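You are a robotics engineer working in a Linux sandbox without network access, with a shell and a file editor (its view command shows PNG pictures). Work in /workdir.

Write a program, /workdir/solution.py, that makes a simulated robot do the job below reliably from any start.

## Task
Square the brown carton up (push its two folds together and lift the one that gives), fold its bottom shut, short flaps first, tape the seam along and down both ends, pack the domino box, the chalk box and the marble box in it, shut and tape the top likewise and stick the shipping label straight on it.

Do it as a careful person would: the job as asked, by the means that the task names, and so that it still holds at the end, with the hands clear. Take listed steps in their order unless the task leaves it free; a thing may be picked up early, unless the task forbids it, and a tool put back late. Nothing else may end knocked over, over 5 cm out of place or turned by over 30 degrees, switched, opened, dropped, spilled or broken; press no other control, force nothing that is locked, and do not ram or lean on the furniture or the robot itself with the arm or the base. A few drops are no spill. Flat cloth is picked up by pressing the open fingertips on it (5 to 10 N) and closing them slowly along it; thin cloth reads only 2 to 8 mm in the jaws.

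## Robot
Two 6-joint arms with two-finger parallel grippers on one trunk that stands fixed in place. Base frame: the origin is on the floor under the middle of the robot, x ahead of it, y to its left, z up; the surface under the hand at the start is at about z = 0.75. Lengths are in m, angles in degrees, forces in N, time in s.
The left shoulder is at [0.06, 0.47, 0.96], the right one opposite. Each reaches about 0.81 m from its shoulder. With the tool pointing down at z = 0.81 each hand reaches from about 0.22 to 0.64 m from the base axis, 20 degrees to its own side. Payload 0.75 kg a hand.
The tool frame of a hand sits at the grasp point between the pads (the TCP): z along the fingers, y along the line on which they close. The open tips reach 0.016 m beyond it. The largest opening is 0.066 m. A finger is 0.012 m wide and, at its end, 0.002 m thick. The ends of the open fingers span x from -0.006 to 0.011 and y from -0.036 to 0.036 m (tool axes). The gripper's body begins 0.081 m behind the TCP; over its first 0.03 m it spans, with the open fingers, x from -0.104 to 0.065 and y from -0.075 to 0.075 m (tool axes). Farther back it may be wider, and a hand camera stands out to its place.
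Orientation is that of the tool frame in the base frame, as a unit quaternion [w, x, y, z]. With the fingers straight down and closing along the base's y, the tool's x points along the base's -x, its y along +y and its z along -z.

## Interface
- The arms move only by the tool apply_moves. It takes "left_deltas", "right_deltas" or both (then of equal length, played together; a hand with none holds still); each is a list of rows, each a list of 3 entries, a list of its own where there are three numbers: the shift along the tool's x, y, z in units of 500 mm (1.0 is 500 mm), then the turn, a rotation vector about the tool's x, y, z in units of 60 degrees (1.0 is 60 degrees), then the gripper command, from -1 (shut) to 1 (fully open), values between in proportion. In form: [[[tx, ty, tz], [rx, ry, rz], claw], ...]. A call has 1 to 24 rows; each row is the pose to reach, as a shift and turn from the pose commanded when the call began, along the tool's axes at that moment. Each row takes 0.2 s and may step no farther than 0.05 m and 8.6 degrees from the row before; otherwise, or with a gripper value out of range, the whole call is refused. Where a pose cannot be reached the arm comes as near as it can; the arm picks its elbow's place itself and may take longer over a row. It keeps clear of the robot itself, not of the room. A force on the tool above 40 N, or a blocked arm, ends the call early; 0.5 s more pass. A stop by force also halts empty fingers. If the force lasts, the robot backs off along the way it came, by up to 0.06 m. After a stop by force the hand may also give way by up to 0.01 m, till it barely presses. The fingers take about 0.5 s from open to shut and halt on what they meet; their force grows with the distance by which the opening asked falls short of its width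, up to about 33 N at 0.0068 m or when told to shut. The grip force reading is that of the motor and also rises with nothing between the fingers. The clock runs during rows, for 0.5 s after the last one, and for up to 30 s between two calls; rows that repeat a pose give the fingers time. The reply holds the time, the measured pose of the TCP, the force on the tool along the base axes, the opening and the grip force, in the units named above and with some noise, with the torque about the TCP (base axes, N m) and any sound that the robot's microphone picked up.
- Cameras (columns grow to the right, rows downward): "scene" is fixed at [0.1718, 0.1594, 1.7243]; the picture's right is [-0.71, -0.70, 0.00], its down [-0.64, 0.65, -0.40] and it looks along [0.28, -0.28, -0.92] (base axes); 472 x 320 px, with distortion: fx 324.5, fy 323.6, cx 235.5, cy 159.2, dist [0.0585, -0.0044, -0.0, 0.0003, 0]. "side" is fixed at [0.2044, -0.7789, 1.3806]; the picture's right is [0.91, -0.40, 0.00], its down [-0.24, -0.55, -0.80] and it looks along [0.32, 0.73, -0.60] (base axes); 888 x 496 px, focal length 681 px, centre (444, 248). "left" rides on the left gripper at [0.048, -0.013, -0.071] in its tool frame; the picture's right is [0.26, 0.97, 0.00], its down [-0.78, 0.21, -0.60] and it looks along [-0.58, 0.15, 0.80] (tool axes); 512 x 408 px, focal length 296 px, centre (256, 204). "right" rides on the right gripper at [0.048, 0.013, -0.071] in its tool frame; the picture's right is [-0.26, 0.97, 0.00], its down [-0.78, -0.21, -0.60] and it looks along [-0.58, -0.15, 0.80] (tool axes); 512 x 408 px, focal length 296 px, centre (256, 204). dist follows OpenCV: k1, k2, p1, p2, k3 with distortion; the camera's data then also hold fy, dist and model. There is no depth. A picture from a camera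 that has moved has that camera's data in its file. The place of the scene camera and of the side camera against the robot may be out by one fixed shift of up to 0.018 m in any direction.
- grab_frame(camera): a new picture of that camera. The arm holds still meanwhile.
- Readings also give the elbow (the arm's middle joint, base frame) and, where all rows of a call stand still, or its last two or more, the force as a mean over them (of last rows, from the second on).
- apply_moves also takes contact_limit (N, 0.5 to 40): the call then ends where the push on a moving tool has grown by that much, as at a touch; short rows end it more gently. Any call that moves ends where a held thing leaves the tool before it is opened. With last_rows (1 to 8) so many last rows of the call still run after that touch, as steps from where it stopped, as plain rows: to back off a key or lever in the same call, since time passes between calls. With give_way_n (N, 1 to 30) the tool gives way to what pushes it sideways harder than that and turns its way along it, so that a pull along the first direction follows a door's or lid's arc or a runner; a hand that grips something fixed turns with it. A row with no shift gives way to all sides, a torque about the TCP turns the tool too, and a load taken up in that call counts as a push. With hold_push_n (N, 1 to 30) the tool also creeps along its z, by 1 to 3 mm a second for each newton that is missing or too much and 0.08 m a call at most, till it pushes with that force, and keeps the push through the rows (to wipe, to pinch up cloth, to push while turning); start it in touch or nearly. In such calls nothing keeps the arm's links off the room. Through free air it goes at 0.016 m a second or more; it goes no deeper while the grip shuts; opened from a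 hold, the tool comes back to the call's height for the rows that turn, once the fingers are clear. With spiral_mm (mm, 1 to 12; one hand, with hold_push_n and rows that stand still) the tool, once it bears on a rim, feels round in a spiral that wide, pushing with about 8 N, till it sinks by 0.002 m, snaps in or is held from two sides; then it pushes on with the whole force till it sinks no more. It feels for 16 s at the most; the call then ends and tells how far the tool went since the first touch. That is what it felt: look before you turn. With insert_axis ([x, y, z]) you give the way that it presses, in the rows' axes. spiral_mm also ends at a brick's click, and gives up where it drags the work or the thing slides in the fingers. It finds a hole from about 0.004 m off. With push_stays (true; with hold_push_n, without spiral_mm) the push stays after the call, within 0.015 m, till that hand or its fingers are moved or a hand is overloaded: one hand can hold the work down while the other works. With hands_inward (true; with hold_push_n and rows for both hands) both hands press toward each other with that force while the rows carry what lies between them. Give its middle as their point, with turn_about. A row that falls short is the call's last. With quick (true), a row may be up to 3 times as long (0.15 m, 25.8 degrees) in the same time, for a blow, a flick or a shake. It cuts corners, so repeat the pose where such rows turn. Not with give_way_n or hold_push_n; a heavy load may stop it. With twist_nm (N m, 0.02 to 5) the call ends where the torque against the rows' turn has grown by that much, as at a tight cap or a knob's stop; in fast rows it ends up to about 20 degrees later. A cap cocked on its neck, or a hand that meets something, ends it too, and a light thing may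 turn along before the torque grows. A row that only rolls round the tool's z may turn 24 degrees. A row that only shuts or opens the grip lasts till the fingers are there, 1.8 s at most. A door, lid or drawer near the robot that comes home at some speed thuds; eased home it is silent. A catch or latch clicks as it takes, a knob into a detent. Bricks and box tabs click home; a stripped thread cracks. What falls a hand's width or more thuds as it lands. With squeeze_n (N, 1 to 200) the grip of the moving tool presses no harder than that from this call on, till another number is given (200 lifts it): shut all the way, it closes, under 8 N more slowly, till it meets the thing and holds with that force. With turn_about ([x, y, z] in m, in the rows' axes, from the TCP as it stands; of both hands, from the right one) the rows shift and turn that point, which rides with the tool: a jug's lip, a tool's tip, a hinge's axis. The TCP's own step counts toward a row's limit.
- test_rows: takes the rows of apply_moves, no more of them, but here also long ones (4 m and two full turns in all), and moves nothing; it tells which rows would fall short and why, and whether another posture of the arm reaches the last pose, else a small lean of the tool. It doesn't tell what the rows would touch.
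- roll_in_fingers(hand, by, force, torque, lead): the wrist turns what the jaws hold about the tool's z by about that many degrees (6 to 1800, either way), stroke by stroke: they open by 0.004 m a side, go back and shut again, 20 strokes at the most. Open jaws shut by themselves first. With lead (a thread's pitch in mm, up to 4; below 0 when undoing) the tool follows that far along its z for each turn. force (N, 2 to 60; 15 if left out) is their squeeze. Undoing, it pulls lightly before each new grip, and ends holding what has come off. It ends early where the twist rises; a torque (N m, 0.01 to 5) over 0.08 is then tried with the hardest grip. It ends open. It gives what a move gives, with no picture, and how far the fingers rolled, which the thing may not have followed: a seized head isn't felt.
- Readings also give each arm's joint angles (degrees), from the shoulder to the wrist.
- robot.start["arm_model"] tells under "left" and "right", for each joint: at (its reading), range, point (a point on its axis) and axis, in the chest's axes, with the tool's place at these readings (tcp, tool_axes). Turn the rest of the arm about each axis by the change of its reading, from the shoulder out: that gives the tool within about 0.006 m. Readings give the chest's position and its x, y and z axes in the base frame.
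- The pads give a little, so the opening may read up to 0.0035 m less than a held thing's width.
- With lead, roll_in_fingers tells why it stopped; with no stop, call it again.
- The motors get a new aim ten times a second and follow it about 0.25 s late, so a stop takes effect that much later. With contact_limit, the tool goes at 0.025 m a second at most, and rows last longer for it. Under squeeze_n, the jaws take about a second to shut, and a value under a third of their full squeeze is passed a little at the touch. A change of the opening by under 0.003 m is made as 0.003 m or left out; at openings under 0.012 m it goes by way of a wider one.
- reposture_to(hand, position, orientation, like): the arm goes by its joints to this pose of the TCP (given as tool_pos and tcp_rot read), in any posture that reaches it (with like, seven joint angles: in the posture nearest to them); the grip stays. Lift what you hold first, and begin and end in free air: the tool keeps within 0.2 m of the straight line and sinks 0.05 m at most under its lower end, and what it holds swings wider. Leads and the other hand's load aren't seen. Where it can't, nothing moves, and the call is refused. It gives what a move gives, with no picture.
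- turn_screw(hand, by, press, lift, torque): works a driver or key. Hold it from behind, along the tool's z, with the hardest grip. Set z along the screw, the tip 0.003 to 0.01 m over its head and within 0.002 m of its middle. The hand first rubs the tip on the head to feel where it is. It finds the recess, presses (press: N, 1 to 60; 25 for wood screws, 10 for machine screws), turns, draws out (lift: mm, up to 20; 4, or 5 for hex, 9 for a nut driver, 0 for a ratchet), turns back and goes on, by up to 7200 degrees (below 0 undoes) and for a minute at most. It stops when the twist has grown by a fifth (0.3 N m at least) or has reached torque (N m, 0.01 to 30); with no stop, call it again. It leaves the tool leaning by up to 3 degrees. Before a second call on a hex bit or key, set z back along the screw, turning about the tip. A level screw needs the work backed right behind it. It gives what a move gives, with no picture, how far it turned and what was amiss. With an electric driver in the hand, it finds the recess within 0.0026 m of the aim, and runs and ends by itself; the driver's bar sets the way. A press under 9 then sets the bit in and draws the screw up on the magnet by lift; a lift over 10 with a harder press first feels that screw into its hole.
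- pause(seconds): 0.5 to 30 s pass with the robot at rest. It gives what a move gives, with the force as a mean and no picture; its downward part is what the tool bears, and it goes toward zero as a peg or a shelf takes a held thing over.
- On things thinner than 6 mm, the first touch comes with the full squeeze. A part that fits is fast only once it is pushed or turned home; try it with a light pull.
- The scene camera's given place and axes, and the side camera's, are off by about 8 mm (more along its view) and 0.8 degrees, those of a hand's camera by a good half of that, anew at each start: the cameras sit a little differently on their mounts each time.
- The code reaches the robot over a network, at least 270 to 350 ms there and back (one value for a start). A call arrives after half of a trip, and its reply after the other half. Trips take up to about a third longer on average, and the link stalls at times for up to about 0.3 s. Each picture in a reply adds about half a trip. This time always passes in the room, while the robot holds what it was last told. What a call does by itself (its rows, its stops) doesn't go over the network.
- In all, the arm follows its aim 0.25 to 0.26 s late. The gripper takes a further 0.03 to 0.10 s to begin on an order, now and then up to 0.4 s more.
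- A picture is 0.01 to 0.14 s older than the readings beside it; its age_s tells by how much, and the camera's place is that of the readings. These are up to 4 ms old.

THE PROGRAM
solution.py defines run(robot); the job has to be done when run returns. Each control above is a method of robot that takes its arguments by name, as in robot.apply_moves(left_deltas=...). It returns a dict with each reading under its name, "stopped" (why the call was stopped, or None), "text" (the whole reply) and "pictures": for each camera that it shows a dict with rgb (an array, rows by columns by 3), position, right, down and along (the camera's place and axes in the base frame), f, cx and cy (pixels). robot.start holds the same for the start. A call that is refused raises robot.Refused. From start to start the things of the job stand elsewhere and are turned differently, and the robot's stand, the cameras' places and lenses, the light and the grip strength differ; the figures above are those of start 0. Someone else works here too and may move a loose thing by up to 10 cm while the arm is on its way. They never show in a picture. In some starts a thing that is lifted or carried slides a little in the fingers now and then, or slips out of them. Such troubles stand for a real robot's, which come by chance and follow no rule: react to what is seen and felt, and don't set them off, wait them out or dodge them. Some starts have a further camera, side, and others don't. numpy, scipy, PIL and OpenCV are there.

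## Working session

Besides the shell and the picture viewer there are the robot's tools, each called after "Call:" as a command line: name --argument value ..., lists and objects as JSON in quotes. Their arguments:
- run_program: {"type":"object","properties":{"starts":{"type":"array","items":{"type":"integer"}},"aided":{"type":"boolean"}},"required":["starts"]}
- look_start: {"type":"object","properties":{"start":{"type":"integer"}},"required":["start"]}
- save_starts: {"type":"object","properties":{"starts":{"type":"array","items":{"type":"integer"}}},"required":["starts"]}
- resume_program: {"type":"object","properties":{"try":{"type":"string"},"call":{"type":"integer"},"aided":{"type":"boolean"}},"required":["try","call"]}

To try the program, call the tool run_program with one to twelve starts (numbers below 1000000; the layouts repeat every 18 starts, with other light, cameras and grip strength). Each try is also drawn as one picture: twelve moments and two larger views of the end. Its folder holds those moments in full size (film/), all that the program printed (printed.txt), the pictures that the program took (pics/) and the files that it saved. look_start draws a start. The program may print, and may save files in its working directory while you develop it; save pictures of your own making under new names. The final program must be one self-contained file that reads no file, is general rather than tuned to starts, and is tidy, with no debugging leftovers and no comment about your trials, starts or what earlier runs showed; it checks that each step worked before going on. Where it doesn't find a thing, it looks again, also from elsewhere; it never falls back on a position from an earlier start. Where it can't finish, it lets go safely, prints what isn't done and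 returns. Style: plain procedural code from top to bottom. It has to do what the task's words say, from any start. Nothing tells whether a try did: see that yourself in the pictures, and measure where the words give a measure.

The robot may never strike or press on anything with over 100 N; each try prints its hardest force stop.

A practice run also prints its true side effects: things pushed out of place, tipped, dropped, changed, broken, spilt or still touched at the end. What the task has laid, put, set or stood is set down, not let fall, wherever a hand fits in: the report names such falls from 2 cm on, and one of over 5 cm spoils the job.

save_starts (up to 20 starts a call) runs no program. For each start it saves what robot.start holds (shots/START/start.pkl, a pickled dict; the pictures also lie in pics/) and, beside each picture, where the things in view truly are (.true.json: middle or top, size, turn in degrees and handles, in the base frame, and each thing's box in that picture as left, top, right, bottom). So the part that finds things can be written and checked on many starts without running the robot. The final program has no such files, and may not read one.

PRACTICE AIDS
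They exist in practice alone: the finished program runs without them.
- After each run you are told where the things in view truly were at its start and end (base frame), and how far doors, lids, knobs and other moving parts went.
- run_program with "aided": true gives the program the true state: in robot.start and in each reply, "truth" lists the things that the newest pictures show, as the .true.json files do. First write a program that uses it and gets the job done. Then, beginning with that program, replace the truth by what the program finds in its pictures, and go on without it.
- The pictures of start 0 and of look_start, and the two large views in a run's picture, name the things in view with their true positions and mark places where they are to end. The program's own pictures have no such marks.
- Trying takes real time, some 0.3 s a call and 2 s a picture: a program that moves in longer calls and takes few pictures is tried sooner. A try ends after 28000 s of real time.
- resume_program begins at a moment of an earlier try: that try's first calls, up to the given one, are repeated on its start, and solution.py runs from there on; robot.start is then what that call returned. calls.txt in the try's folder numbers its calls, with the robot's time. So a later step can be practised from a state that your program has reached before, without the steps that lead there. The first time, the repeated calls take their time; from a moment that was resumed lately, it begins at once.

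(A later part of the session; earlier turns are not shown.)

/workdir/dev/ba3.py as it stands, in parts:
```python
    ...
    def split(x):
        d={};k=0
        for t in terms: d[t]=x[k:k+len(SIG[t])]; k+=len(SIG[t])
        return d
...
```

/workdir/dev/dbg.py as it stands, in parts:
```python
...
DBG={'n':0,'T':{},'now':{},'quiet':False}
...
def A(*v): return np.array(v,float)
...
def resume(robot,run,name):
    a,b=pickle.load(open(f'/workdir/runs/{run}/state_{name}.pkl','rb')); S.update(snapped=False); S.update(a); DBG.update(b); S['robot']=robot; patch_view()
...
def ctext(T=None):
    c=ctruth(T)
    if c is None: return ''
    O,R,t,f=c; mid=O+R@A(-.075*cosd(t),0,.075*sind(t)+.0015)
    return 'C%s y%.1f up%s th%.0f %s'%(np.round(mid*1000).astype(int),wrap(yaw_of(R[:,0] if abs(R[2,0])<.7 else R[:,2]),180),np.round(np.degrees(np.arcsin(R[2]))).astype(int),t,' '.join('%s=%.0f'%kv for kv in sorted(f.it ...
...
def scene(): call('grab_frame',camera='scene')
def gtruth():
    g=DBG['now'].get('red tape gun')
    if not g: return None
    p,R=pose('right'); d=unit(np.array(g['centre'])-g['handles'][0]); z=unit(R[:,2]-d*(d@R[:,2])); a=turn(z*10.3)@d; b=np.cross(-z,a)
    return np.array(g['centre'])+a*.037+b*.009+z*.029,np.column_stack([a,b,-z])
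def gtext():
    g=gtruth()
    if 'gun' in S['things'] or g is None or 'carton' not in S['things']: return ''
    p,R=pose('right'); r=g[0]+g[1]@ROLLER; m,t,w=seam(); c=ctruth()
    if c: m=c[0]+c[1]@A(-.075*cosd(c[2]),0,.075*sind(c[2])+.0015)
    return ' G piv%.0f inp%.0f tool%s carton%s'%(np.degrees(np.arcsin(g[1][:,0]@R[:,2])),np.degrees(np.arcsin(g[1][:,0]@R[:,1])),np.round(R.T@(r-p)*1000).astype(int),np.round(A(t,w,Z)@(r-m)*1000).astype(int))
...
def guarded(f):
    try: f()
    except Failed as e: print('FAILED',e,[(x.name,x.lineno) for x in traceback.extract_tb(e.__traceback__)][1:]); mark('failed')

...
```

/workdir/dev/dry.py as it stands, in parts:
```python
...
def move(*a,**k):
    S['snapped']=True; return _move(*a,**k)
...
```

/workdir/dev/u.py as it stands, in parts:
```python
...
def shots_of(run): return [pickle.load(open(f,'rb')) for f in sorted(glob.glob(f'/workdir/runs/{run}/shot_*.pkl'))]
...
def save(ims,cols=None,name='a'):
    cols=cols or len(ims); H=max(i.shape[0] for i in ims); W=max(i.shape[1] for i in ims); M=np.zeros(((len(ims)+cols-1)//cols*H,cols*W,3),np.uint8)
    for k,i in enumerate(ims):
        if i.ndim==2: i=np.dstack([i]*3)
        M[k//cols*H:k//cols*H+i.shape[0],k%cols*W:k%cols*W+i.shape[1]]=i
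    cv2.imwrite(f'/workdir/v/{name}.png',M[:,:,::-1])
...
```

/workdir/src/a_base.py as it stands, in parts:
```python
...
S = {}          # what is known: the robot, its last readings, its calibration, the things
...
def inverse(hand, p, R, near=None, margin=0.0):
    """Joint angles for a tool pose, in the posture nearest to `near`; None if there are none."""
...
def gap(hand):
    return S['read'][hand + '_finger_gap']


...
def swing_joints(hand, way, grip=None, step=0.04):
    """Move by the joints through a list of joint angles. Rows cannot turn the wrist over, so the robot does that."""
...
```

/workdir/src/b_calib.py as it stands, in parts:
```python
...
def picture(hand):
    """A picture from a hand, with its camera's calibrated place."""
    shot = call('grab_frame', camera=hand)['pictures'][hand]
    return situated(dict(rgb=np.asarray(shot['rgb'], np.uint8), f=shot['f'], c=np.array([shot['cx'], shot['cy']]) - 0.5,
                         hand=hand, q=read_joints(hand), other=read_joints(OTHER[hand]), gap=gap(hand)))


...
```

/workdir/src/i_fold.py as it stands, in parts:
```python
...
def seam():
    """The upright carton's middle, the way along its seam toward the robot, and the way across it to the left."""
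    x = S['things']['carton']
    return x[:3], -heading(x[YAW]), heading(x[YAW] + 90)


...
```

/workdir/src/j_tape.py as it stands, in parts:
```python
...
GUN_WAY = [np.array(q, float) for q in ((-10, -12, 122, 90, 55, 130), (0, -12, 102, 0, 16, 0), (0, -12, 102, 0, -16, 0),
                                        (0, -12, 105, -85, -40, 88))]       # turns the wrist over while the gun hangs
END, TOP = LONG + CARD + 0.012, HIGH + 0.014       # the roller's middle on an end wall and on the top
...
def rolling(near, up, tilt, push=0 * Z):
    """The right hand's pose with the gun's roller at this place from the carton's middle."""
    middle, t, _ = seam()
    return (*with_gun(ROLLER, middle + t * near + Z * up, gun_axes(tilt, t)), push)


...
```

```bash
cd /workdir && for r in 046 047 048 049 050 051 052 053 054 055; do echo == $r; cut -c1-190 runs/${r}_start1/printed.txt | head -${N:-22}; done | head -230
```

```text
== 046
125 near roller u,w,z [-138.    2.    3.] n 14 F [1.1, 0.5, -2.0] T [-0.13, 0.09, -0.09] gap 0.0217 []
126 press roller u,w,z [-123.   -0.    2.] n 15 F [12.7, -1.8, -6.9] T [-0.41, -0.37, -0.13] gap 0.0217 []
    carton  mid [ 397 -128  876] u [ 0.89 -0.46 -0.  ] v [-0. -0. -1.] th 88.6 babo=90 bat=0 fbo=87 lbo=90 rbo=90 rt=-0
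127 up roller u,w,z [-121.   -0.   53.] n 10 F [3.0, -0.9, -6.8] T [-0.07, -0.31, 0.11] gap 0.0217 []
    carton  mid [ 397 -128  876] u [ 0.89 -0.46  0.  ] v [ 0.  0. -1.] th 88.6 babo=90 bat=0 fbo=87 ft=2 lbo=90 rbo=90 rt=-0
129 corner roller u,w,z [-121.   -6.   52.] n -11 F [9.3, 1.4, -5.5] T [0.03, -0.1, 0.17] gap 0.0217 []
   >> 130 ['heard: rip']
130 top roller u,w,z [-78. -14.  52.] n -31 F [14.3, 0.4, -4.5] T [-0.31, -0.98, 0.08] gap 0.0253 []
    carton  mid [ 389 -122  884] u [ 0.89 -0.45  0.07] v [ 0.06 -0.03 -1.  ] th 88.6 babo=90 bat=0 fbo=87 lbo=90 rbo=90 rt=-0
   >> 133 ['heard: rip']
133 mid roller u,w,z [-24. -12.  59.] n -30 F [6.5, 3.3, -0.3] T [-0.08, -0.32, 0.1] gap 0.0235 []
    carton  mid [ 389 -118  876] u [ 0.91 -0.41 -0.  ] v [-0. -0. -1.] th 89.7 babo=90 bat=1 fbo=90 lbo=90 rbo=90 rt=-0
MARK mid call 136
['brown carton', 'domino box', 'brown carton inside', 'chalk box', 'marble box', 'shipping label', 'brown carton right bottom flap', 'brown carton back bottom flap', 'red tape gun', 'brown c
== 047
Traceback (most recent call last):
  File "solution.py", line 676, in run
    RO=roller_true() if real() else ROLLER; S['right']['point']=RO; print(RO)
       ~~~~~~~~~~~^^
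  File "solution.py", line 673, in roller_true
    G,a,b,z=gun_frame(); p,R=pose('right'); return R.T@(G+a*.1415-b*.0505-p)
            ~~~~~~~~~^^
  File "solution.py", line 665, in gun_frame
    p,R=pose('right'); d=unit(g['centre']-g['handles'][0]); z=unit(R[:,2]-d*(d@R[:,2])); a=turn(z*10.3)@d
                              ~~~~~~~~~~~^~~~~~~~~~~~~~~~
TypeError: unsupported operand type(s) for -: 'list' and 'list'
== 048
[-0.1787 -0.0383  0.0102]
125 near roller [-139.    1.   -8.] n 13 gun 13 piv 1 err [-0.  1.  4.] F [-0.6  0.5 -1. ] Tz 0.01 gap 0.0217 C [ 397. -128.  876.] 
126 press3 roller [-125.    0.   -8.] n 15 gun 14 piv 1 err [-1. -1.  2.] F [-10.4   3.5  -7.1] Tz -0.53 gap 0.0217 C [ 397. -128.  876.] 
127 up roller [-127.   -2.   16.] n 15 gun 13 piv 1 err [-1.  0. -1.] F [ -3.4  -0.4 -10. ] Tz -0.53 gap 0.0217 C [ 397. -128.  876.] 
128 back roller [-156.    0.   89.] n 14 gun 12 piv 1 err [ 0. -0.  2.] F [ 0.2 -0.3 -7.3] Tz 0.02 gap 0.0217 C [ 397. -128.  876.] 
130 near roller [-140.    3.   -9.] n 14 gun 13 piv 1 err [-0.  1.  3.] F [-1.2  0.2 -1.5] Tz 0.00 gap 0.0217 C [ 397. -128.  876.] 
131 press7 roller [-126.    0.  -12.] n 17 gun 13 piv 1 err [-0.  1.  1.] F [-12.3   5.   -7. ] Tz -0.76 gap 0.0221 C [ 397. -128.  876.] 
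   >> 132 ['heard: rip']
132 up roller [-126.   -0.   12.] n 18 gun 12 piv 1 err [ 3.  2. -4.] F [-5.2  0.7 -9.9] Tz -0.77 gap 0.0225 C [ 397. -128.  876.] 
   >> 133 ['heard: rip']
133 back roller [-156.    3.   89.] n 14 gun 13 piv 2 err [-0.  0.  3.] F [ 0.2 -0.5 -7.4] Tz 0.02 gap 0.0217 C [ 397. -128.  876.] 
== 049
    carton  mid [ 393 -167  875] u [ 0.86 -0.51  0.  ] v [ 0.02  0.03 -1.  ] th 87.4 babo=89 bat=18 fbo=88 ft=-0 lbo=90 rbo=90 rt=-2
    gun open grip point off [-4. -1. -3.] pivot 2 inplane 0 tilt 0 foot 0.756 gap 0.0498 F [1.9, -1.0, 3.3] 0.0
    gun shut grip point off [-4. -7. -4.] pivot 0 inplane 1 tilt 7 foot 0.751 gap 0.0223 F [-0.4, -4.9, 12.6] 32.9
    gun 0 grip point off [-6. -6. -2.] pivot 2 inplane -1 tilt 37 foot 0.751 gap 0.0218 F [-3.6, 1.4, -1.0] 33.3
    gun 6 grip point off [-8. -6.  1.] pivot 3 inplane -1 tilt 65 foot 0.752 gap 0.0218 F [1.8, 0.3, -0.5] 33.4
    gun 12 grip point off [-10.  -3.   3.] pivot 4 inplane -0 tilt 90 foot 0.756 gap 0.0218 F [2.9, -0.6, -1.7] 32.7
    gun lifted grip point off [-11.  -3.   3.] pivot 3 inplane -1 tilt 90 foot 0.916 gap 0.0218 F [-0.9, 0.8, -9.7] 32.7
    q  [[62, 45, 70, 99, 21, -108], [-23, 4, 144, 92, 89, 136]]
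    gun high grip point off [-10. -10.  -2.] pivot 3 inplane -0 tilt 80 foot 1.084 gap 0.0218 F [1.8, -0.7, -7.3] 33.3
Traceback (most recent call last):
  File "solution.py", line 701, in run
    reposture('right',A(0,-12,107,-90,-35,90)); gun('flipped'); qs()
    ~~~~~~~~~^^^^^^^^^^^^^^^^^^^^^^^^^^^^^^^^^
  File "solution.py", line 312, in reposture
    call('reposture_to', hand=hand, position=p.tolist(), like=np.insert(told, 2, 0).tolist(),
    ~~~~^^^^^^^^^^^^^^^^^^^^^^^^^^^^^^^^^^^^^^^^^^^^^^^^^^^^^^^^^^^^^^^^^^^^^^^^^^^^^^^^^^^^^
== 050
    gun open grip point off [-2. -0. -3.] pivot 2 inplane 0 tilt 0 foot 0.756 gap 0.0498 F [1.2, -0.3, 3.2] 0.1
    gun shut grip point off [-3. -6. -5.] pivot 0 inplane 1 tilt 6 foot 0.752 gap 0.0225 F [-1.5, -4.4, 10.9] 32.5
    gun wait grip point off [-3. -7. -5.] pivot 0 inplane 1 tilt 6 foot 0.752 gap 0.0225 F [-2.1, -3.5, 12.7] 33.2
    gun 0 grip point off [-4. -7. -3.] pivot 5 inplane -1 tilt 38 foot 0.751 gap 0.0218 F [-2.1, 1.3, -0.1] 32.5
    gun 6 grip point off [-6. -6.  0.] pivot 5 inplane -1 tilt 65 foot 0.754 gap 0.0218 F [1.5, 0.6, -1.4] 32.8
    gun 12 grip point off [-8. -3.  2.] pivot 6 inplane -1 tilt 92 foot 0.759 gap 0.0218 F [3.0, -0.8, -0.3] 32.8
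    gun lifted grip point off [-8. -3.  2.] pivot 6 inplane -1 tilt 91 foot 0.923 gap 0.0218 F [-0.5, -0.2, -9.7] 33.1
    q  [[58, 33, 92, 116, 28, -129], [-23, 2, 144, 92, 89, 138]]
    gun high grip point off [-10.   9.  -4.] pivot 6 inplane -1 tilt 94 foot 1.051 gap 0.0218 F [0.8, -1.9, -5.5] 33.3
Traceback (most recent call last):
  File "solution.py", line 700, in run
    reposture('right',A(0,-12,105,-90,-20,90)); gun('flipped'); qs()
    ~~~~~~~~~^^^^^^^^^^^^^^^^^^^^^^^^^^^^^^^^^
  File "solution.py", line 312, in reposture
    call('reposture_to', hand=hand, position=p.tolist(), like=np.insert(told, 2, 0).tolist(),
    ~~~~^^^^^^^^^^^^^^^^^^^^^^^^^^^^^^^^^^^^^^^^^^^^^^^^^^^^^^^^^^^^^^^^^^^^^^^^^^^^^^^^^^^^^
== 051
True
    q  [[58, 33, 92, 116, 28, -128], [0, -12, 102, 1, 16, -1]]
    gun  grip point off [-9.  8. -8.] pivot 6 inplane -1 tilt 80 foot 1.019 gap 0.0218 F [1.2, 0.4, -8.5] 33.1
True
    q  [[58, 33, 92, 116, 28, -128], [0, -12, 102, 0, -16, 0]]
    gun  grip point off [-10.  14.  -6.] pivot 6 inplane 1 tilt 112 foot 1.136 gap 0.0218 F [6.2, -0.9, -1.8] 32.0
True
    q  [[58, 33, 92, 116, 28, -128], [0, -12, 104, -85, -40, 88]]
    gun  grip point off [-8. 10. -1.] pivot 6 inplane -1 tilt 97 foot 1.062 gap 0.0218 F [5.6, 0.5, -2.0] 32.9
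134 over l [ 320 -108  940] err [-0.6  2.9 -6.4] [0.6 0.  0.1] F [0.5, -1.2, 12.4] gap 0.0 
134 over r [ 591 -221 1186] err [-0.4  0.8  0.5] [-0.1 -0.2 -0.1] F [-8.6, -0.7, -5.6] gap 0.0218 
    gun  grip point off [-8.  7.  2.] pivot 5 inplane -1 tilt 96 foot 0.983 gap 0.0218 F [-8.6, -0.7, -5.6] 32.4
134  roller [-146.   26.  139.] n 10 gun 9 piv 5 err [1. 1. 1.] F [ 7.3 -4.6 -5.6] Tz 0.02 gap 0.0218 C [ 397. -128.  876.] 
    q  [[58, 33, 92, 116, 28, -128], [9, 17, 81, -84, -53, 89]]
MARK gun call 136
== 052
[0.178  0.038  0.0221]
137 near roller [-142.   -2.    2.] n 13 gun 13 piv 5 err [-2.  1.  3.] F [ 1.4 -0.4 -2.7] Tz 0.03 gap 0.0218 C [ 397. -128.  876.] 
   >> 138 ['heard: rip']
138 press roller [-126.   -2.   -2.] n 18 gun 13 piv 6 err [ 2.  1. -0.] F [-14.2   3.9  -6.5] Tz -0.90 gap 0.0225 C [ 397. -127.  876.] 
   >> 139 ['heard: rip']
139 up roller [-126.   -4.   46.] n 19 gun 13 piv 6 err [ 2.  2. -3.] F [-4.9  0.4 -8.2] Tz -0.80 gap 0.0228 C [ 397. -126.  876.] 
140 corner roller [-120.   -3.   57.] n 16 gun 10 piv 6 err [ 5.  4. -5.] F [-9.6  5.5 -5.1] Tz -0.22 gap 0.0227 C [ 397. -125.  876.] 
141 over roller [-126.   -8.   39.] n 5 gun 2 piv 8 err [ -4.  -1. -18.] F [-9.7  6.1 -5.8] Tz -0.16 gap 0.022 C [ 397. -125.  876.] 
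142 mid roller [-126.  -19.   46.] n -19 gun -40 piv 7 err [-16.  -1. -21.] F [-15.2   7.   -4.6] Tz -1.42 gap 0.0276 C [ 383. -119.  888.] 
    carton  mid [ 383 -119  888] u [ 0.89 -0.44  0.11] v [ 0.1  -0.05 -0.99] th 88.6 babo=90 bat=1 fbo=87 lbo=90 rbo=90 rt=-0
    carton  mid [332 -16 876] u [ 0.78 -0.63  0.  ] v [ 0. -0. -1.] th 89.9 babo=51 bat=-0 fbo=50 ft=2 lbo=87 lt=0 rbo=87
MARK mid call 143
147 onA l [427 -69 943] err [-0.9 -1.8 -1.5] [-0.5  0.2 -0.2] F [8.2, -7.8, 23.1] gap 0.0 
    carton  mid [331 -23 876] u [ 0.75 -0.66  0.  ] v [ 0. -0. -1.] th 89.6 babo=51 bat=2 fbo=90 ft=0 lbo=90 lt=0 rbo=90
148 60 roller [-110.  -42.   60.] n -44 gun -50 piv 9 err [-12.   2. -14.] F [-9.3  2.5  1.4] Tz -0.80 gap 0.0237 C [326. -21. 876.] 
149 end roller [-110.  -27.   73.] n -51 gun -50 piv 13 err [-16.   9.  -7.] F [-15.3   1.6   0.8] Tz -0.83 gap 0.0239 C [303.  12. 876.] 
    carton  mid [303  12 876] u [ 0.58 -0.82  0.  ] v [ 0. -0. -1.] th 87.5 babo=24 bat=1 fbo=90 ft=-2 lbo=90 lt=0 rbo=90
MARK end call 150
151 corner roller [-50.  -5.  62.] n -51 gun -34 piv 25 err [-5.  4.  0.] F [-6.4 -1.7  0. ] Tz -0.19 gap 0.0221 C [304.  13. 876.] 
152 round roller [-53.   2.  66.] n -54 gun -35 piv 26 err [-3.  3.  7.] F [1.1 0.8 1.4] Tz 0.15 gap 0.0218 C [305.  13. 876.] 
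153 down roller [-61.  22.  66.] n -57 gun -35 piv 29 err [-2.  5. 19.] F [2.6 3.2 8.3] Tz -1.01 gap 0.0232 C [305.  13. 876.] 
    carton  mid [305  13 876] u [ 0.57 -0.82  0.  ] v [ 0. -0. -1.] th 87.6 babo=52 bat=-1 fbo=90 ft=0 lbo=90 lt=0 rbo=90
== 053
[0.178  0.038  0.0221]
137 near roller [-142.   -2.    3.] n 14 gun 13 piv 5 err [-2.  1.  4.] F [-0.8  0.5 -1.1] Tz 0.01 gap 0.0218 C [ 397. -128.  876.] 
   >> 138 ['heard: rip']
138 press roller [-127.    0.   -3.] n 18 gun 12 piv 6 err [ 1.  1. -1.] F [-13.2   3.9  -6.4] Tz -0.96 gap 0.0225 C [ 397. -128.  876.] 
   >> 139 ['heard: rip']
139 up roller [-126.   -2.   46.] n 19 gun 12 piv 6 err [ 2.  1. -3.] F [-5.  -0.2 -9.8] Tz -0.75 gap 0.0228 C [ 397. -126.  876.] 
140 corner roller [-100.   -2.   73.] n 20 gun 18 piv 6 err [ 6.  4. -1.] F [-1.8  0.2 -8. ] Tz -0.00 gap 0.0218 C [ 397. -126.  876.] 
141 over roller [-96.  -2.  67.] n 12 gun 11 piv 6 err [-2.  0.  4.] F [-8.4  4.4 -4. ] Tz 0.04 gap 0.0218 C [ 397. -126.  876.] 
   >> 142 ['heard: rip']
142 press roller [-95.  -3.  64.] n 7 gun 7 piv 7 err [-1.  0.  3.] F [-5.4  3.2  2.8] Tz 0.56 gap 0.0218 C [ 397. -126.  876.] 
   >> 143 ['heard: rip, rip, rip, rip, rip']
143 mid roller [-19.  -8.  65.] n -23 gun -23 piv 6 err [-2. -1. -0.] F [-4.9  5.4  3.8] Tz -0.43 gap 0.0218 C [ 397. -126.  876.] 
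    carton  mid [ 397 -126  876] u [ 0.89 -0.45  0.  ] v [ 0.  0. -1.] th 88.7 babo=90 bat=0 fbo=90 ft=1 lbo=90 rbo=90 rt=-0
    carton  mid [ 397 -126  876] u [ 0.89 -0.45 -0.  ] v [-0.  0. -1.] th 88.7 babo=90 fbo=90 ft=1 lbo=90 rbo=90 rt=-0
MARK mid call 144
148 onA l [427 -67 943] err [-0.9  0.1 -1.2] [ 0.3 -0.3 -0.1] F [1.8, -2.1, 15.4] gap 0.0 
    carton  mid [ 397 -126  876] u [ 0.89 -0.45 -0.  ] v [ 0.  0. -1.] th 88.7 babo=90 fbo=90 ft=1 lbo=90 rbo=90 rt=-0
   >> 149 ['heard: rip, rip']
149 60 roller [49. -8. 64.] n -43 gun -47 piv 6 err [-2. -1. -4.] F [-2.3  0.8  6.8] Tz -0.74 gap 0.0223 C [ 397. -126.  876.] 
   >> 150 ['heard: rip, rip']
150 end roller [104.  -8.  64.] n -53 gun -58 piv 6 err [-2.  0. -5.] F [-4.3 -4.4  2.8] Tz -0.60 gap 0.0223 C [ 397. -126.  876.] 
    carton  mid [ 397 -126  876] u [ 0.89 -0.45 -0.  ] v [ 0.  0. -1.] th 88.7 babo=90 fbo=90 ft=1 lbo=90 rbo=90 rt=-0
== 054
[0.1815 0.0237 0.0178]
152 corner roller [141.  -1.  55.] n -54 gun -55 piv 5 err [-0.  0.  3.] F [-5.  -5.3 -3.2] Tz 0.28 gap 0.0218 C [ 397. -126.  876.] 
153 round roller [139.  -0.  33.] n -54 gun -55 piv 5 err [1. 1. 5.] F [ 0.5 -0.1 -0.3] Tz 0.35 gap 0.0218 C [ 397. -126.  876.] 
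154 press roller [126.  -3.  32.] n -56 gun -56 piv 5 err [-2.  1.  1.] F [ 6.6  3.  -5.4] Tz 0.57 gap 0.0218 C [ 397. -126.  876.] 
155 down roller [125.  -3.  -7.] n -57 gun -56 piv 4 err [-3.  2.  5.] F [3.3 1.5 0. ] Tz 0.63 gap 0.0218 C [ 397. -127.  876.] 
    carton  mid [ 397 -127  876] u [ 0.89 -0.45 -0.  ] v [-0.  0. -1.] th 88.8 babo=90 fbo=90 ft=1 lbo=90 rbo=90 rt=-0
MARK down call 157
158 cut roller [125.  -4. -12.] n -51 gun -50 piv 5 err [-3.  2. -1.] F [ 4.3  5.7 -9.5] Tz 0.39 gap 0.0218 C [ 397. -127.  876.] 
159 cut roller [124.  -5. -11.] n -45 gun -45 piv 4 err [-3.  2. -1.] F [ 5.2  6.2 -8.7] Tz 0.44 gap 0.0218 C [ 397. -127.  876.] 
160 cut roller [127.  -4. -10.] n -39 gun -39 piv 4 err [-1.  2.  0.] F [ 4.6  7.2 -8.1] Tz 0.37 gap 0.0218 C [ 397. -127.  876.] 
161 cut roller [134.  -3.  -9.] n -33 gun -32 piv 4 err [3. 2. 3.] F [ 7.1  7.6 -6.2] Tz 0.52 gap 0.0218 C [ 397. -126.  876.] 
163 off roller [169.  -7.  -6.] n -30 gun -30 piv 4 err [ 1. -0.  1.] F [-1.8 -1.6 -6.7] Tz 0.21 gap 0.0218 C [ 397. -126.  876.] 
    carton  mid [ 397 -126  876] u [ 0.89 -0.45 -0.  ] v [-0.  0. -1.] th 88.8 babo=90 fbo=90 ft=1 lbo=90 rbo=90 rt=-0
MARK cut call 165
   >> 167 ['heard: snap']
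    gun down grip point off [-5. -3.  2.] pivot 6 inplane -1 tilt 93 foot 0.771 gap 0.0218 F [-3.1, 1.4, 0.8] 33.2
    gun laid grip point off [-1. -5. -5.] pivot 1 inplane -0 tilt 9 foot 0.754 gap 0.0218 F [0.8, -0.9, 2.0] 33.4
    gun open grip point off [ 2. -8.  2.] pivot 2 inplane -0 tilt 0 foot 0.756 gap 0.0498 F [-0.4, 1.0, 0.9] 0.3
MARK back call 177
== 055
[0.1815 0.0237 0.0178]
152 corner roller [142.  -1.  55.] n -54 gun -54 piv 5 err [-0.  0.  3.] F [-5.  -5.3 -3.3] Tz 0.26 gap 0.0218 C [ 397. -126.  876.] 
153 round roller [140.   1.  35.] n -54 gun -54 piv 5 err [1. 2. 5.] F [ 0.7 -0.2 -0.2] Tz 0.34 gap 0.0218 C [ 397. -126.  876.] 
   >> 154 ['heard: rip']
154 press roller [125.  -5.  34.] n -58 gun -56 piv 5 err [-4.  1. -1.] F [ 9.2  3.8 -5.9] Tz 0.87 gap 0.0224 C [ 397. -127.  876.] 
   >> 155 ['heard: rip']
155 down roller [126.  -5. -10.] n -59 gun -55 piv 4 err [-5.  2.  3.] F [5.2 1.2 0.1] Tz 0.82 gap 0.0225 C [ 397. -127.  876.] 
    carton  mid [ 397 -127  876] u [ 0.89 -0.45 -0.  ] v [-0.  0. -1.] th 88.8 babo=90 fbo=90 ft=1 lbo=90 rbo=90 rt=-0
MARK down call 157
158 cut roller [127.  -5. -15.] n -54 gun -49 piv 4 err [-5.  2. -2.] F [ 6.6  6.4 -9.9] Tz 0.69 gap 0.0225 C [ 397. -127.  876.] 
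159 cut roller [126.  -5. -13.] n -48 gun -44 piv 4 err [-5.  2. -1.] F [ 7.   6.4 -8.9] Tz 0.73 gap 0.0225 C [ 397. -127.  876.] 
   >> 160 ['heard: snap']
160 cut roller [127.  -5. -10.] n -43 gun -39 piv 4 err [-2.  2. -0.] F [ 7.7  7.1 -8.1] Tz 0.70 gap 0.0225 C [ 397. -127.  876.] 
162 off roller [183.  -5. -13.] n -30 gun -26 piv 4 err [ 2.  2. -3.] F [  0.3   1.5 -10.7] Tz 0.15 gap 0.0227 C [ 397. -127.  876.] 
    carton  mid [ 397 -127  876] u [ 0.89 -0.45 -0.  ] v [-0.  0. -1.] th 88.8 babo=90 fbo=90 ft=1 lbo=90 rbo=90 rt=-0
MARK cut call 164
    gun down grip point off [-6. -3.  2.] pivot 7 inplane -1 tilt 93 foot 0.773 gap 0.0218 F [-4.0, 0.3, 0.6] 32.7
    gun laid grip point off [-1. -5. -5.] pivot 1 inplane -1 tilt 9 foot 0.753 gap 0.0218 F [0.7, -0.6, 2.0] 33.0
    gun open grip point off [ 0. -7.  1.] pivot 3 inplane -2 tilt 0 foot 0.756 gap 0.0498 F [-0.9, 0.1, 2.6] 0.1
MARK back call 176
```

```bash
cd /workdir && ls runs/072_start2/*.pkl runs/070_start2/*.pkl | tr '\n' ' '; cat src/h_turn.py; python - <<'E'
exec(open('/workdir/dev/u.py').read())
sh=shots_of('070_start2')[-2:]+shots_of('072_start2')[:7]
print([s['n'] for s in sh])
save([s['rgb'] for s in sh],3)
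E
```

```text
runs/070_start2/shot_128.pkl runs/070_start2/shot_132.pkl runs/070_start2/shot_142.pkl runs/070_start2/shot_179.pkl runs/070_start2/shot_182.pkl runs/070_start2/state_back.pkl runs/070_start2/state_folded.pkl runs/070_start2/state_gun.pkl runs/070_start2/state_seen.pkl runs/070_start2/state_short.pkl runs/070_start2/state_taped.pkl runs/072_start2/shot_179.pkl runs/072_start2/shot_183.pkl runs/072_start2/shot_199.pkl runs/072_start2/shot_203.pkl runs/072_start2/shot_208.pkl runs/072_start2/shot_211.pkl runs/072_start2/shot_214.pkl runs/072_start2/shot_217.pkl runs/072_start2/shot_226.pkl runs/072_start2/shot_229.pkl runs/072_start2/shot_238.pkl runs/072_start2/shot_241.pkl runs/072_start2/shot_244.pkl runs/072_start2/shot_257.pkl runs/072_start2/shot_263.pkl runs/072_start2/shot_266.pkl runs/072_start2/shot_276.pkl runs/072_start2/shot_279.pkl runs/072_start2/shot_282.pkl runs/072_start2/shot_285.pkl runs/072_start2/shot_298.pkl runs/072_start2/shot_305.pkl runs/072_start2/shot_308.pkl runs/072_start2/shot_318.pkl runs/072_start2/shot_321.pkl runs/072_start2/shot_333.pkl runs/072_start2/shot_339.pkl runs/072_start2/shot_342.pkl runs/072_start2/shot_352.pkl runs/072_start2/shot_356.pkl runs/072_start2/shot_365.pkl runs/072_start2/shot_368.pkl runs/072_start2/state_over.pkl runs/072_start2/state_packed.pkl runs/072_start2/state_slid.pkl 

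# ---------------------------------------------------------------- turning the carton

WORK_YAW = -22      # the heading of the seam at the work spot
PIVOT = np.array([0.055, 0, -0.035])        # where the hands squeeze the carton to tumble it, in its axes


def upright(closed):
    """The place of the carton at the work spot, with an open end up and the other one open or closed."""
    height = HIGH + (0.002 if closed else FLAP)
    return np.r_[work_spot() + Z * height, WORK_YAW, 0, 0, 90, np.zeros(4), np.full(4, 90 * closed)]


def carton_points(x):
    """Points on the carton's edges, in its own axes."""
    return shape_of(carton_blocks(x))[0][:, 0]


def carrying(x, goal, axes, lift):
    """The carton's middle and axes on a low way to the goal, where it has the given axes."""
    points, spin = carton_points(x), turn_of(axes @ carton_axes(x).T)
    parts = np.linspace(0, 1, int(max(norm(spin) / 6.5, norm(goal[:2] - x[:2]) / (0.008 + lift / 3))) + 2)[1:]
    way = []
    for part, up in [(0, 0.3), (0, 0.65), *((f, 1) for f in (0, *parts)), (1, 0.65), (1, 0.35), (1, 0.15), (1, -0.03)]:
        R = turn(spin * part) @ carton_axes(x)
        way.append((np.r_[x[:2] + part * (goal[:2] - x[:2]), S['table'] + up * lift - (points @ R[2]).min()], R))
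    return way


def carry_carton(goal, lift):
    """Pinch a flap of the carton's working end and stand the carton at the goal. False if it was lost on the way."""
    def pinch(k, side, sense):
        centre, R, _ = carton_blocks(S['things']['carton'])[4 + k - NEAR]
        return centre + R[:, 2] * (FLAP / 2 - 0.018), axes_zy(R[:, 1] * sind(side) - R[:, 2] * cosd(side), R[:, 0] * sense)

    def poses_of(option, every=4):
        x, (p, R) = S['things']['carton'], pinch(*option[1:4])
        at, axes = x[:3] + carton_axes(x) @ p, carton_axes(x) @ R
        axes = axes_zy(axes[:, 2] - Z * option[4], axes[:, 1])
        way = carrying(x, goal, about_z(goal[YAW] + option[0]), lift)
        held = [(c + K @ p, K @ R, -1.0) for c, K in way[::-every][::-1]]
        return [backed((at, axes), 0.06), (at, axes, claw(0.04)), *held, backed(held[-1], 0.05)]

    def options():
        x, found = S['things']['carton'], []
        points, blocks = carton_points(x), carton_blocks(x)
        for half in (0, 180):
            way = carrying(x, goal, about_z(goal[YAW] + half), lift)
            crowded = 6 * ramp(min(clearance((c + points @ K.T, 0), room('carton', 'table')) for c, K in way), 0.03, -0.01) ** 2
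            for k, side, sense, dip in product(range(NEAR if lift else LEFT, RIGHT + 1), (0, 25, -25), (1, -1), (0, 0.14)):
                p, R = pinch(k, side, sense)
                free = clearance((p + gripper_points(0.04) @ R.T, 0), blocks[:4 + k - NEAR] + blocks[5 + k - NEAR:])
                if free > 0.008 and (carton_axes(x) @ p)[2] > 0.04 and x[k] < 50:
                    found.append((crowded + len(way) / 20 + dip, (half, k, side, sense, dip)))
        return found

    poses = poses_of(reach_for('carton', 'right', options, poses_of), 1)
    move(right=poses[0])
    move(right=poses[1], step=0.015, hold=1)
    set_grip('right', -1, hold=4, squeeze_n=200)
    held = 0.001 < gap('right') < 0.008 and carry('right', poses[2:-1])
    set_grip('right', claw(0.03))
    move(right=backed(aim('right'), 0.05))
    return held


def stands_at(goal):
    x = S['things']['carton']
    return abs(x[PITCH]) + abs(x[TILT]) < 1 and norm(x[:2] - goal[:2]) < 0.015 and abs(x[YAW] - goal[YAW]) < 7


def stand_carton(goal, lift=0.035):
    """Stand the carton at the goal with its working end up. Without a lift it slides there."""
    for _ in range(4):
        if stands_at(goal):
            return
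        before = S['things']['carton']
        held = carry_carton(goal, lift)
        S['things']['carton'] = np.r_[goal[:SHEAR], before[SHEAR:]]
        see_carton(flaps=(NEAR, FAR, LEFT, RIGHT), shear=True, guesses=[] if held else [before])
    check(stands_at(goal), 'the carton does not stand where it is to be worked on')


def stand_on_flaps():
    """Stand the squared carton at the work spot with the end up that faced the robot: its bottom."""
    x = S['things']['carton']
    S['things']['carton'] = np.r_[x[:3], x[YAW] - 180, 0, 90, 180 - x[SHEAR], np.zeros(8)]
    stand_carton(upright(False))


def tumbling(x, part, lift):
    """The place of the carton that stood upside down at x, while it tumbles on to its far end."""
    place = np.r_[x[:3], x[YAW] * (1 - part), 90 * part - 180, x[TILT:]]
    pivot = (1 - part) * (x[:3] + carton_axes(x) @ PIVOT) + part * (work_spot() + [0.075, 0.03, 0])
    place[:2] = (pivot - carton_axes(place) @ PIVOT)[:2]
    place[2] = S['table'] + lift - (carton_points(x) @ carton_axes(place)[2]).min()
    return place


def squeezing(x, out=0.0, force=9.0):
    """Both hands on the long walls of the carton at x: the open left one turns with it, the shut right one is its pivot."""
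    w, pivot = heading(x[YAW] + 90), x[:3] + carton_axes(x) @ PIVOT
    axes = dict(left=carton_axes(x) @ axes_zx(-Y, Z), right=axes_zx(w * cosd(8) - Z * sind(8), -Z))
    return {hand: (*placed(pivot - SIDE[hand] * w * (WIDE + CARD + out), axes[hand], (0.002, 0, TIP + 0.001)),
                   -SIDE[hand], SIDE[hand] * w * force) for hand in HANDS}


def tumble():
    """Squeeze the carton between the hands and lay it on its far end."""
    def beside(part, up):
        return {hand: shifted(target, Z * up) for hand, target in squeezing(tumbling(x, part, 0), 0.03).items()}

    x = S['things']['carton']
    for hand in HANDS:
        approach(hand, [hand], lambda hand: [beside(0, 0.05)[hand]] + [squeezing(tumbling(x, f, 0.02))[hand] for f in (0, 0.3, 0.6, 1)])
    move(**squeezing(x, 0.02, 0))
    move(**squeezing(x, 0, 0), step=0.006)
    move(**squeezing(x), step=0.0006, hold=1)
    follow(**{hand: between(aim(hand), squeezing(tumbling(x, 0, 0.02))[hand], 4) for hand in HANDS})
    sweep(lambda part: squeezing(tumbling(x, part, 0.02)), 0, 1, 0.055)
    S['things']['carton'] = tumbling(x, 1, 0)
    move(**squeezing(tumbling(x, 1, -0.002)), step=0.005, hold=1)
    move(**squeezing(tumbling(x, 1, -0.002), 0.003, 0), step=0.001)
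    move(**beside(1, 0))
    move(**beside(1, 0.06))


def turn_over(goal):
    """Turn the carton with its shut bottom over and stand it at the goal."""
    x = S['things']['carton']
    S['things']['carton'] = np.r_[x[:3], x[YAW], -180, 0, 180 - x[SHEAR], np.zeros(4), np.full(4, 90)]
    for _ in range(3):
        before = S['things']['carton']
        tumble()
        see_carton(guesses=[before])
        if S['things']['carton'][PITCH] > -135:
            return stand_carton(goal)
    raise Failed('the carton does not turn over')
[179, 182, 179, 183, 199, 203, 208, 211, 214]
```

View /workdir/v/a.png

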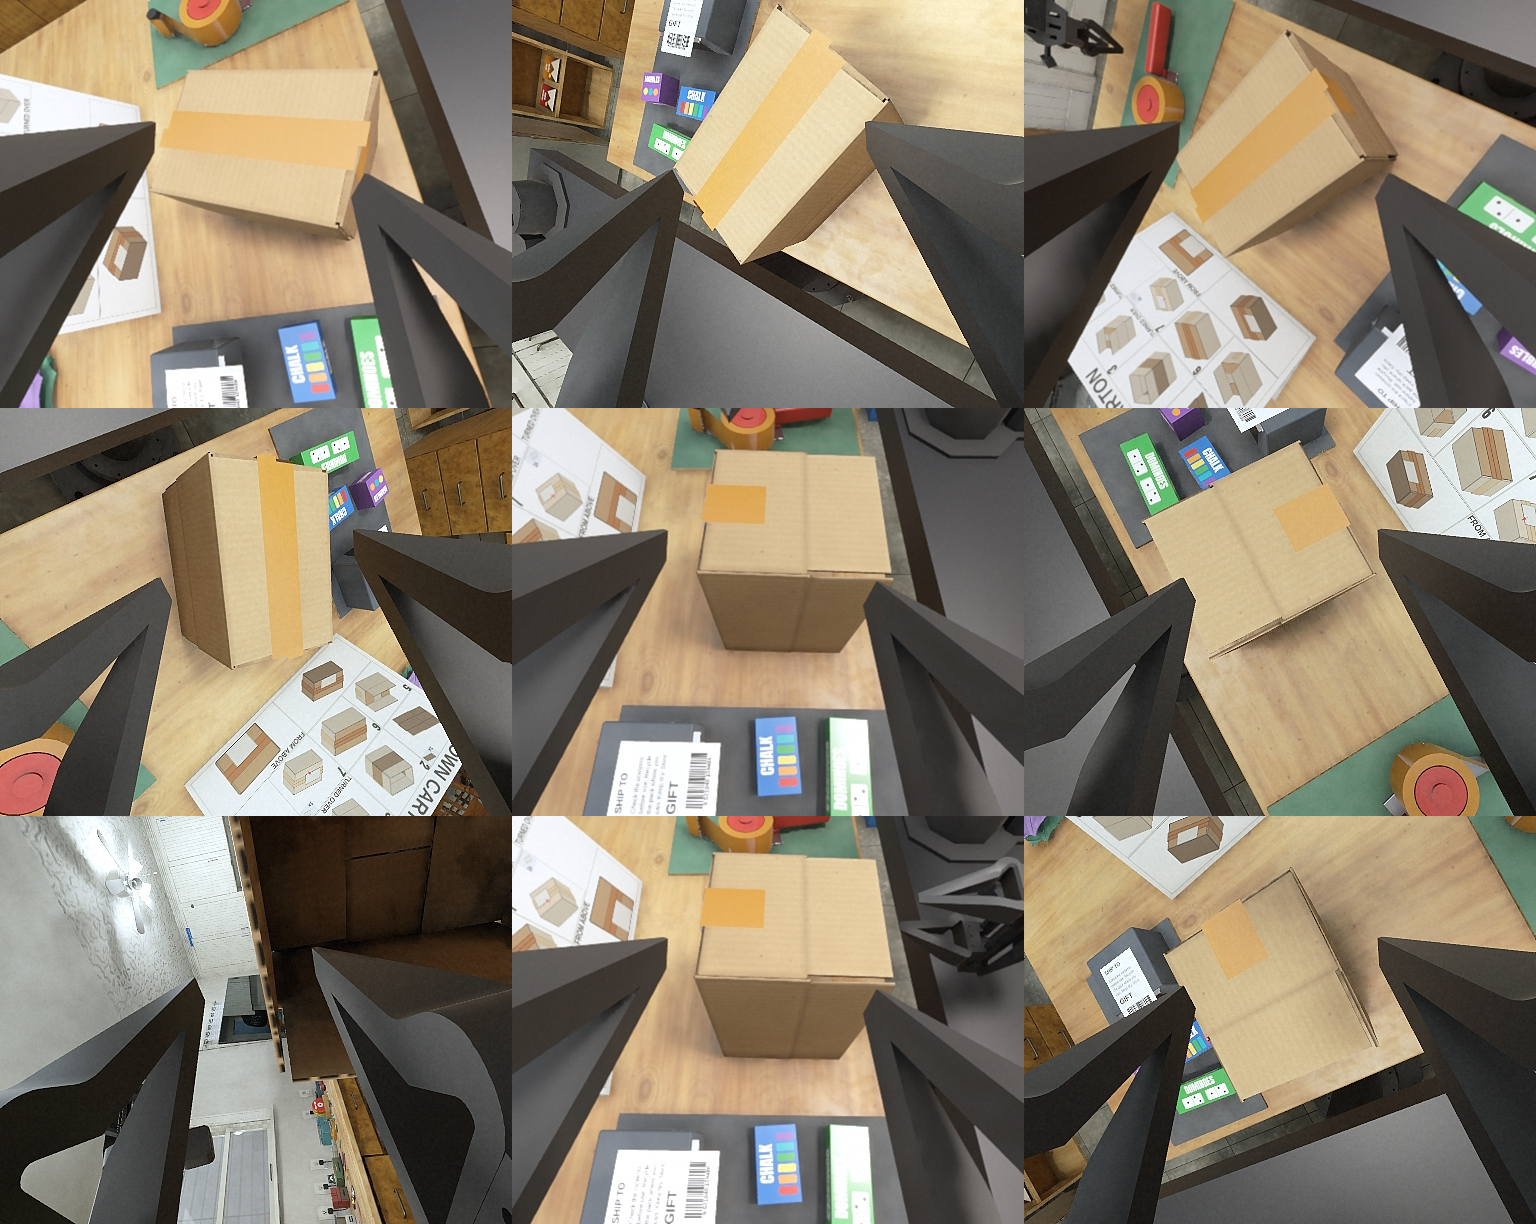

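```bash
cd /workdir && python - <<'E'
exec(open('/workdir/dev/u.py').read())
sh=[s for s in shots_of('072_start2') if s['n'] in (226,229,241,244,356,365,368,257,263)]
print([s['n'] for s in sh])
save([s['rgb'] for s in sh],3)
E
```

```text
[226, 229, 241, 244, 257, 263, 356, 365, 368]
```

View /workdir/v/a.png

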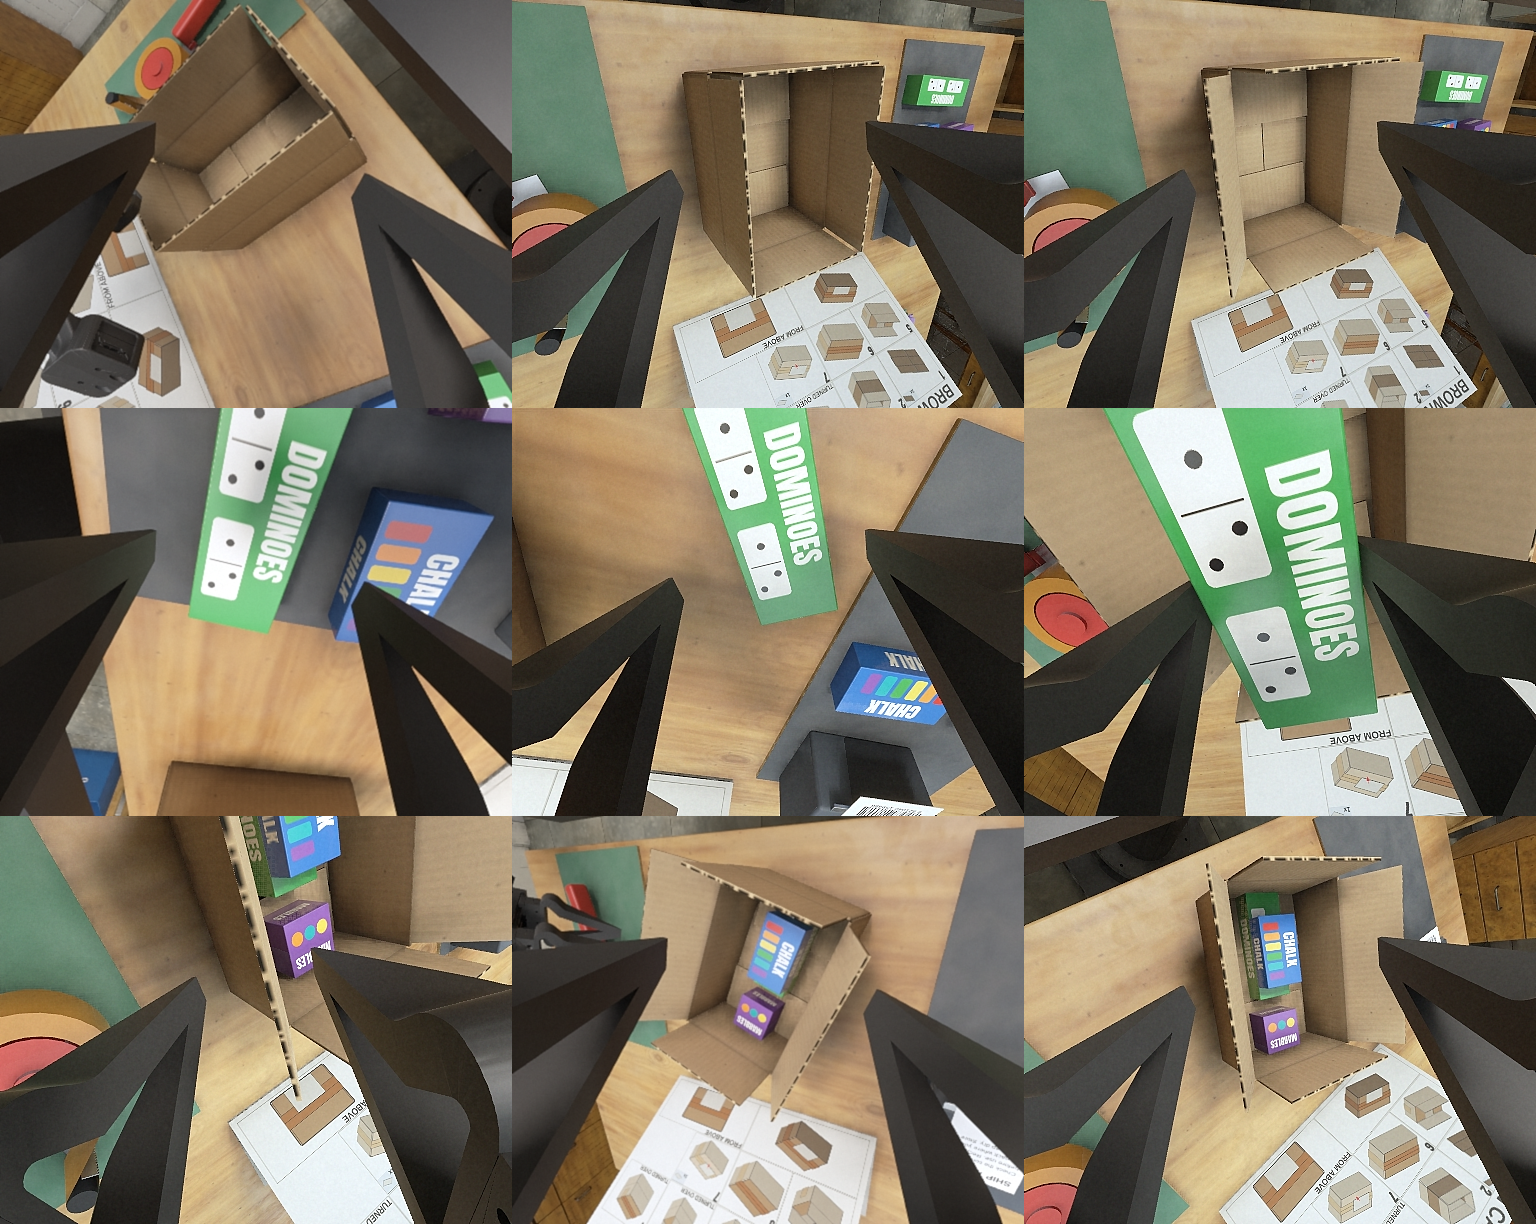

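```bash
cd /workdir
cat > dev/e53.py <<'E'
def lg(tag):
    m,t,w=seam(); r=S['read']; g=gtruth()
    print(tag,DBG['n'],'F',np.round(A(t,w,Z)@r['right_wrist_force'],1),'T',np.round(A(t,w,Z)@r['right_torque'],2),'gap',gap('right'),'tilt',g and np.round(np.degrees(np.arcsin(g[1][:,0]@t))),gtext(),ctext()[:28],[l for l in r['text'].split('\n') if 'heard' in l])
    return 'rip' in r['text']
def stages():
    _, t, w = seam()
    swing_joints('right', [inverse('right', *rolling(-END - 0.025, 0.13, 10)[:2], near=GUN_WAY[-1])])
    for F in (8,11,14,17):
        move(right=rolling(-END - 0.012, 0, 14), step=0.02, hold=1); lg('near')
        move(right=rolling(-END, 0, 14, t * F), step=0.003, hold=2); a=lg('press%d'%F)
        move(right=rolling(-END, .035, 14, t * F), step=0.006); b=lg('up')
        move(right=rolling(-END-.03, .06, 14), step=0.006,hold=1); c=lg('back')
        if a or b or c: break
    move(right=rolling(-END-.04, .1, 14), step=0.006,hold=1); lg('far'); scene(); picture('left')
def run(robot):
    resume(robot,'073_start2','gun2'); DBG['quiet']=True
    guarded(stages)
E
bash dev/mk.sh e53.py; cat dev/mk.sh
```

```text
#!/bin/bash
# mk.sh experiment.py : solution.py = src (without z_) + dbg + experiment
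cd /workdir; cat $(ls src/[a-y]*.py) dev/dbg.py dev/$1 > solution.py; python -m py_compile solution.py
```

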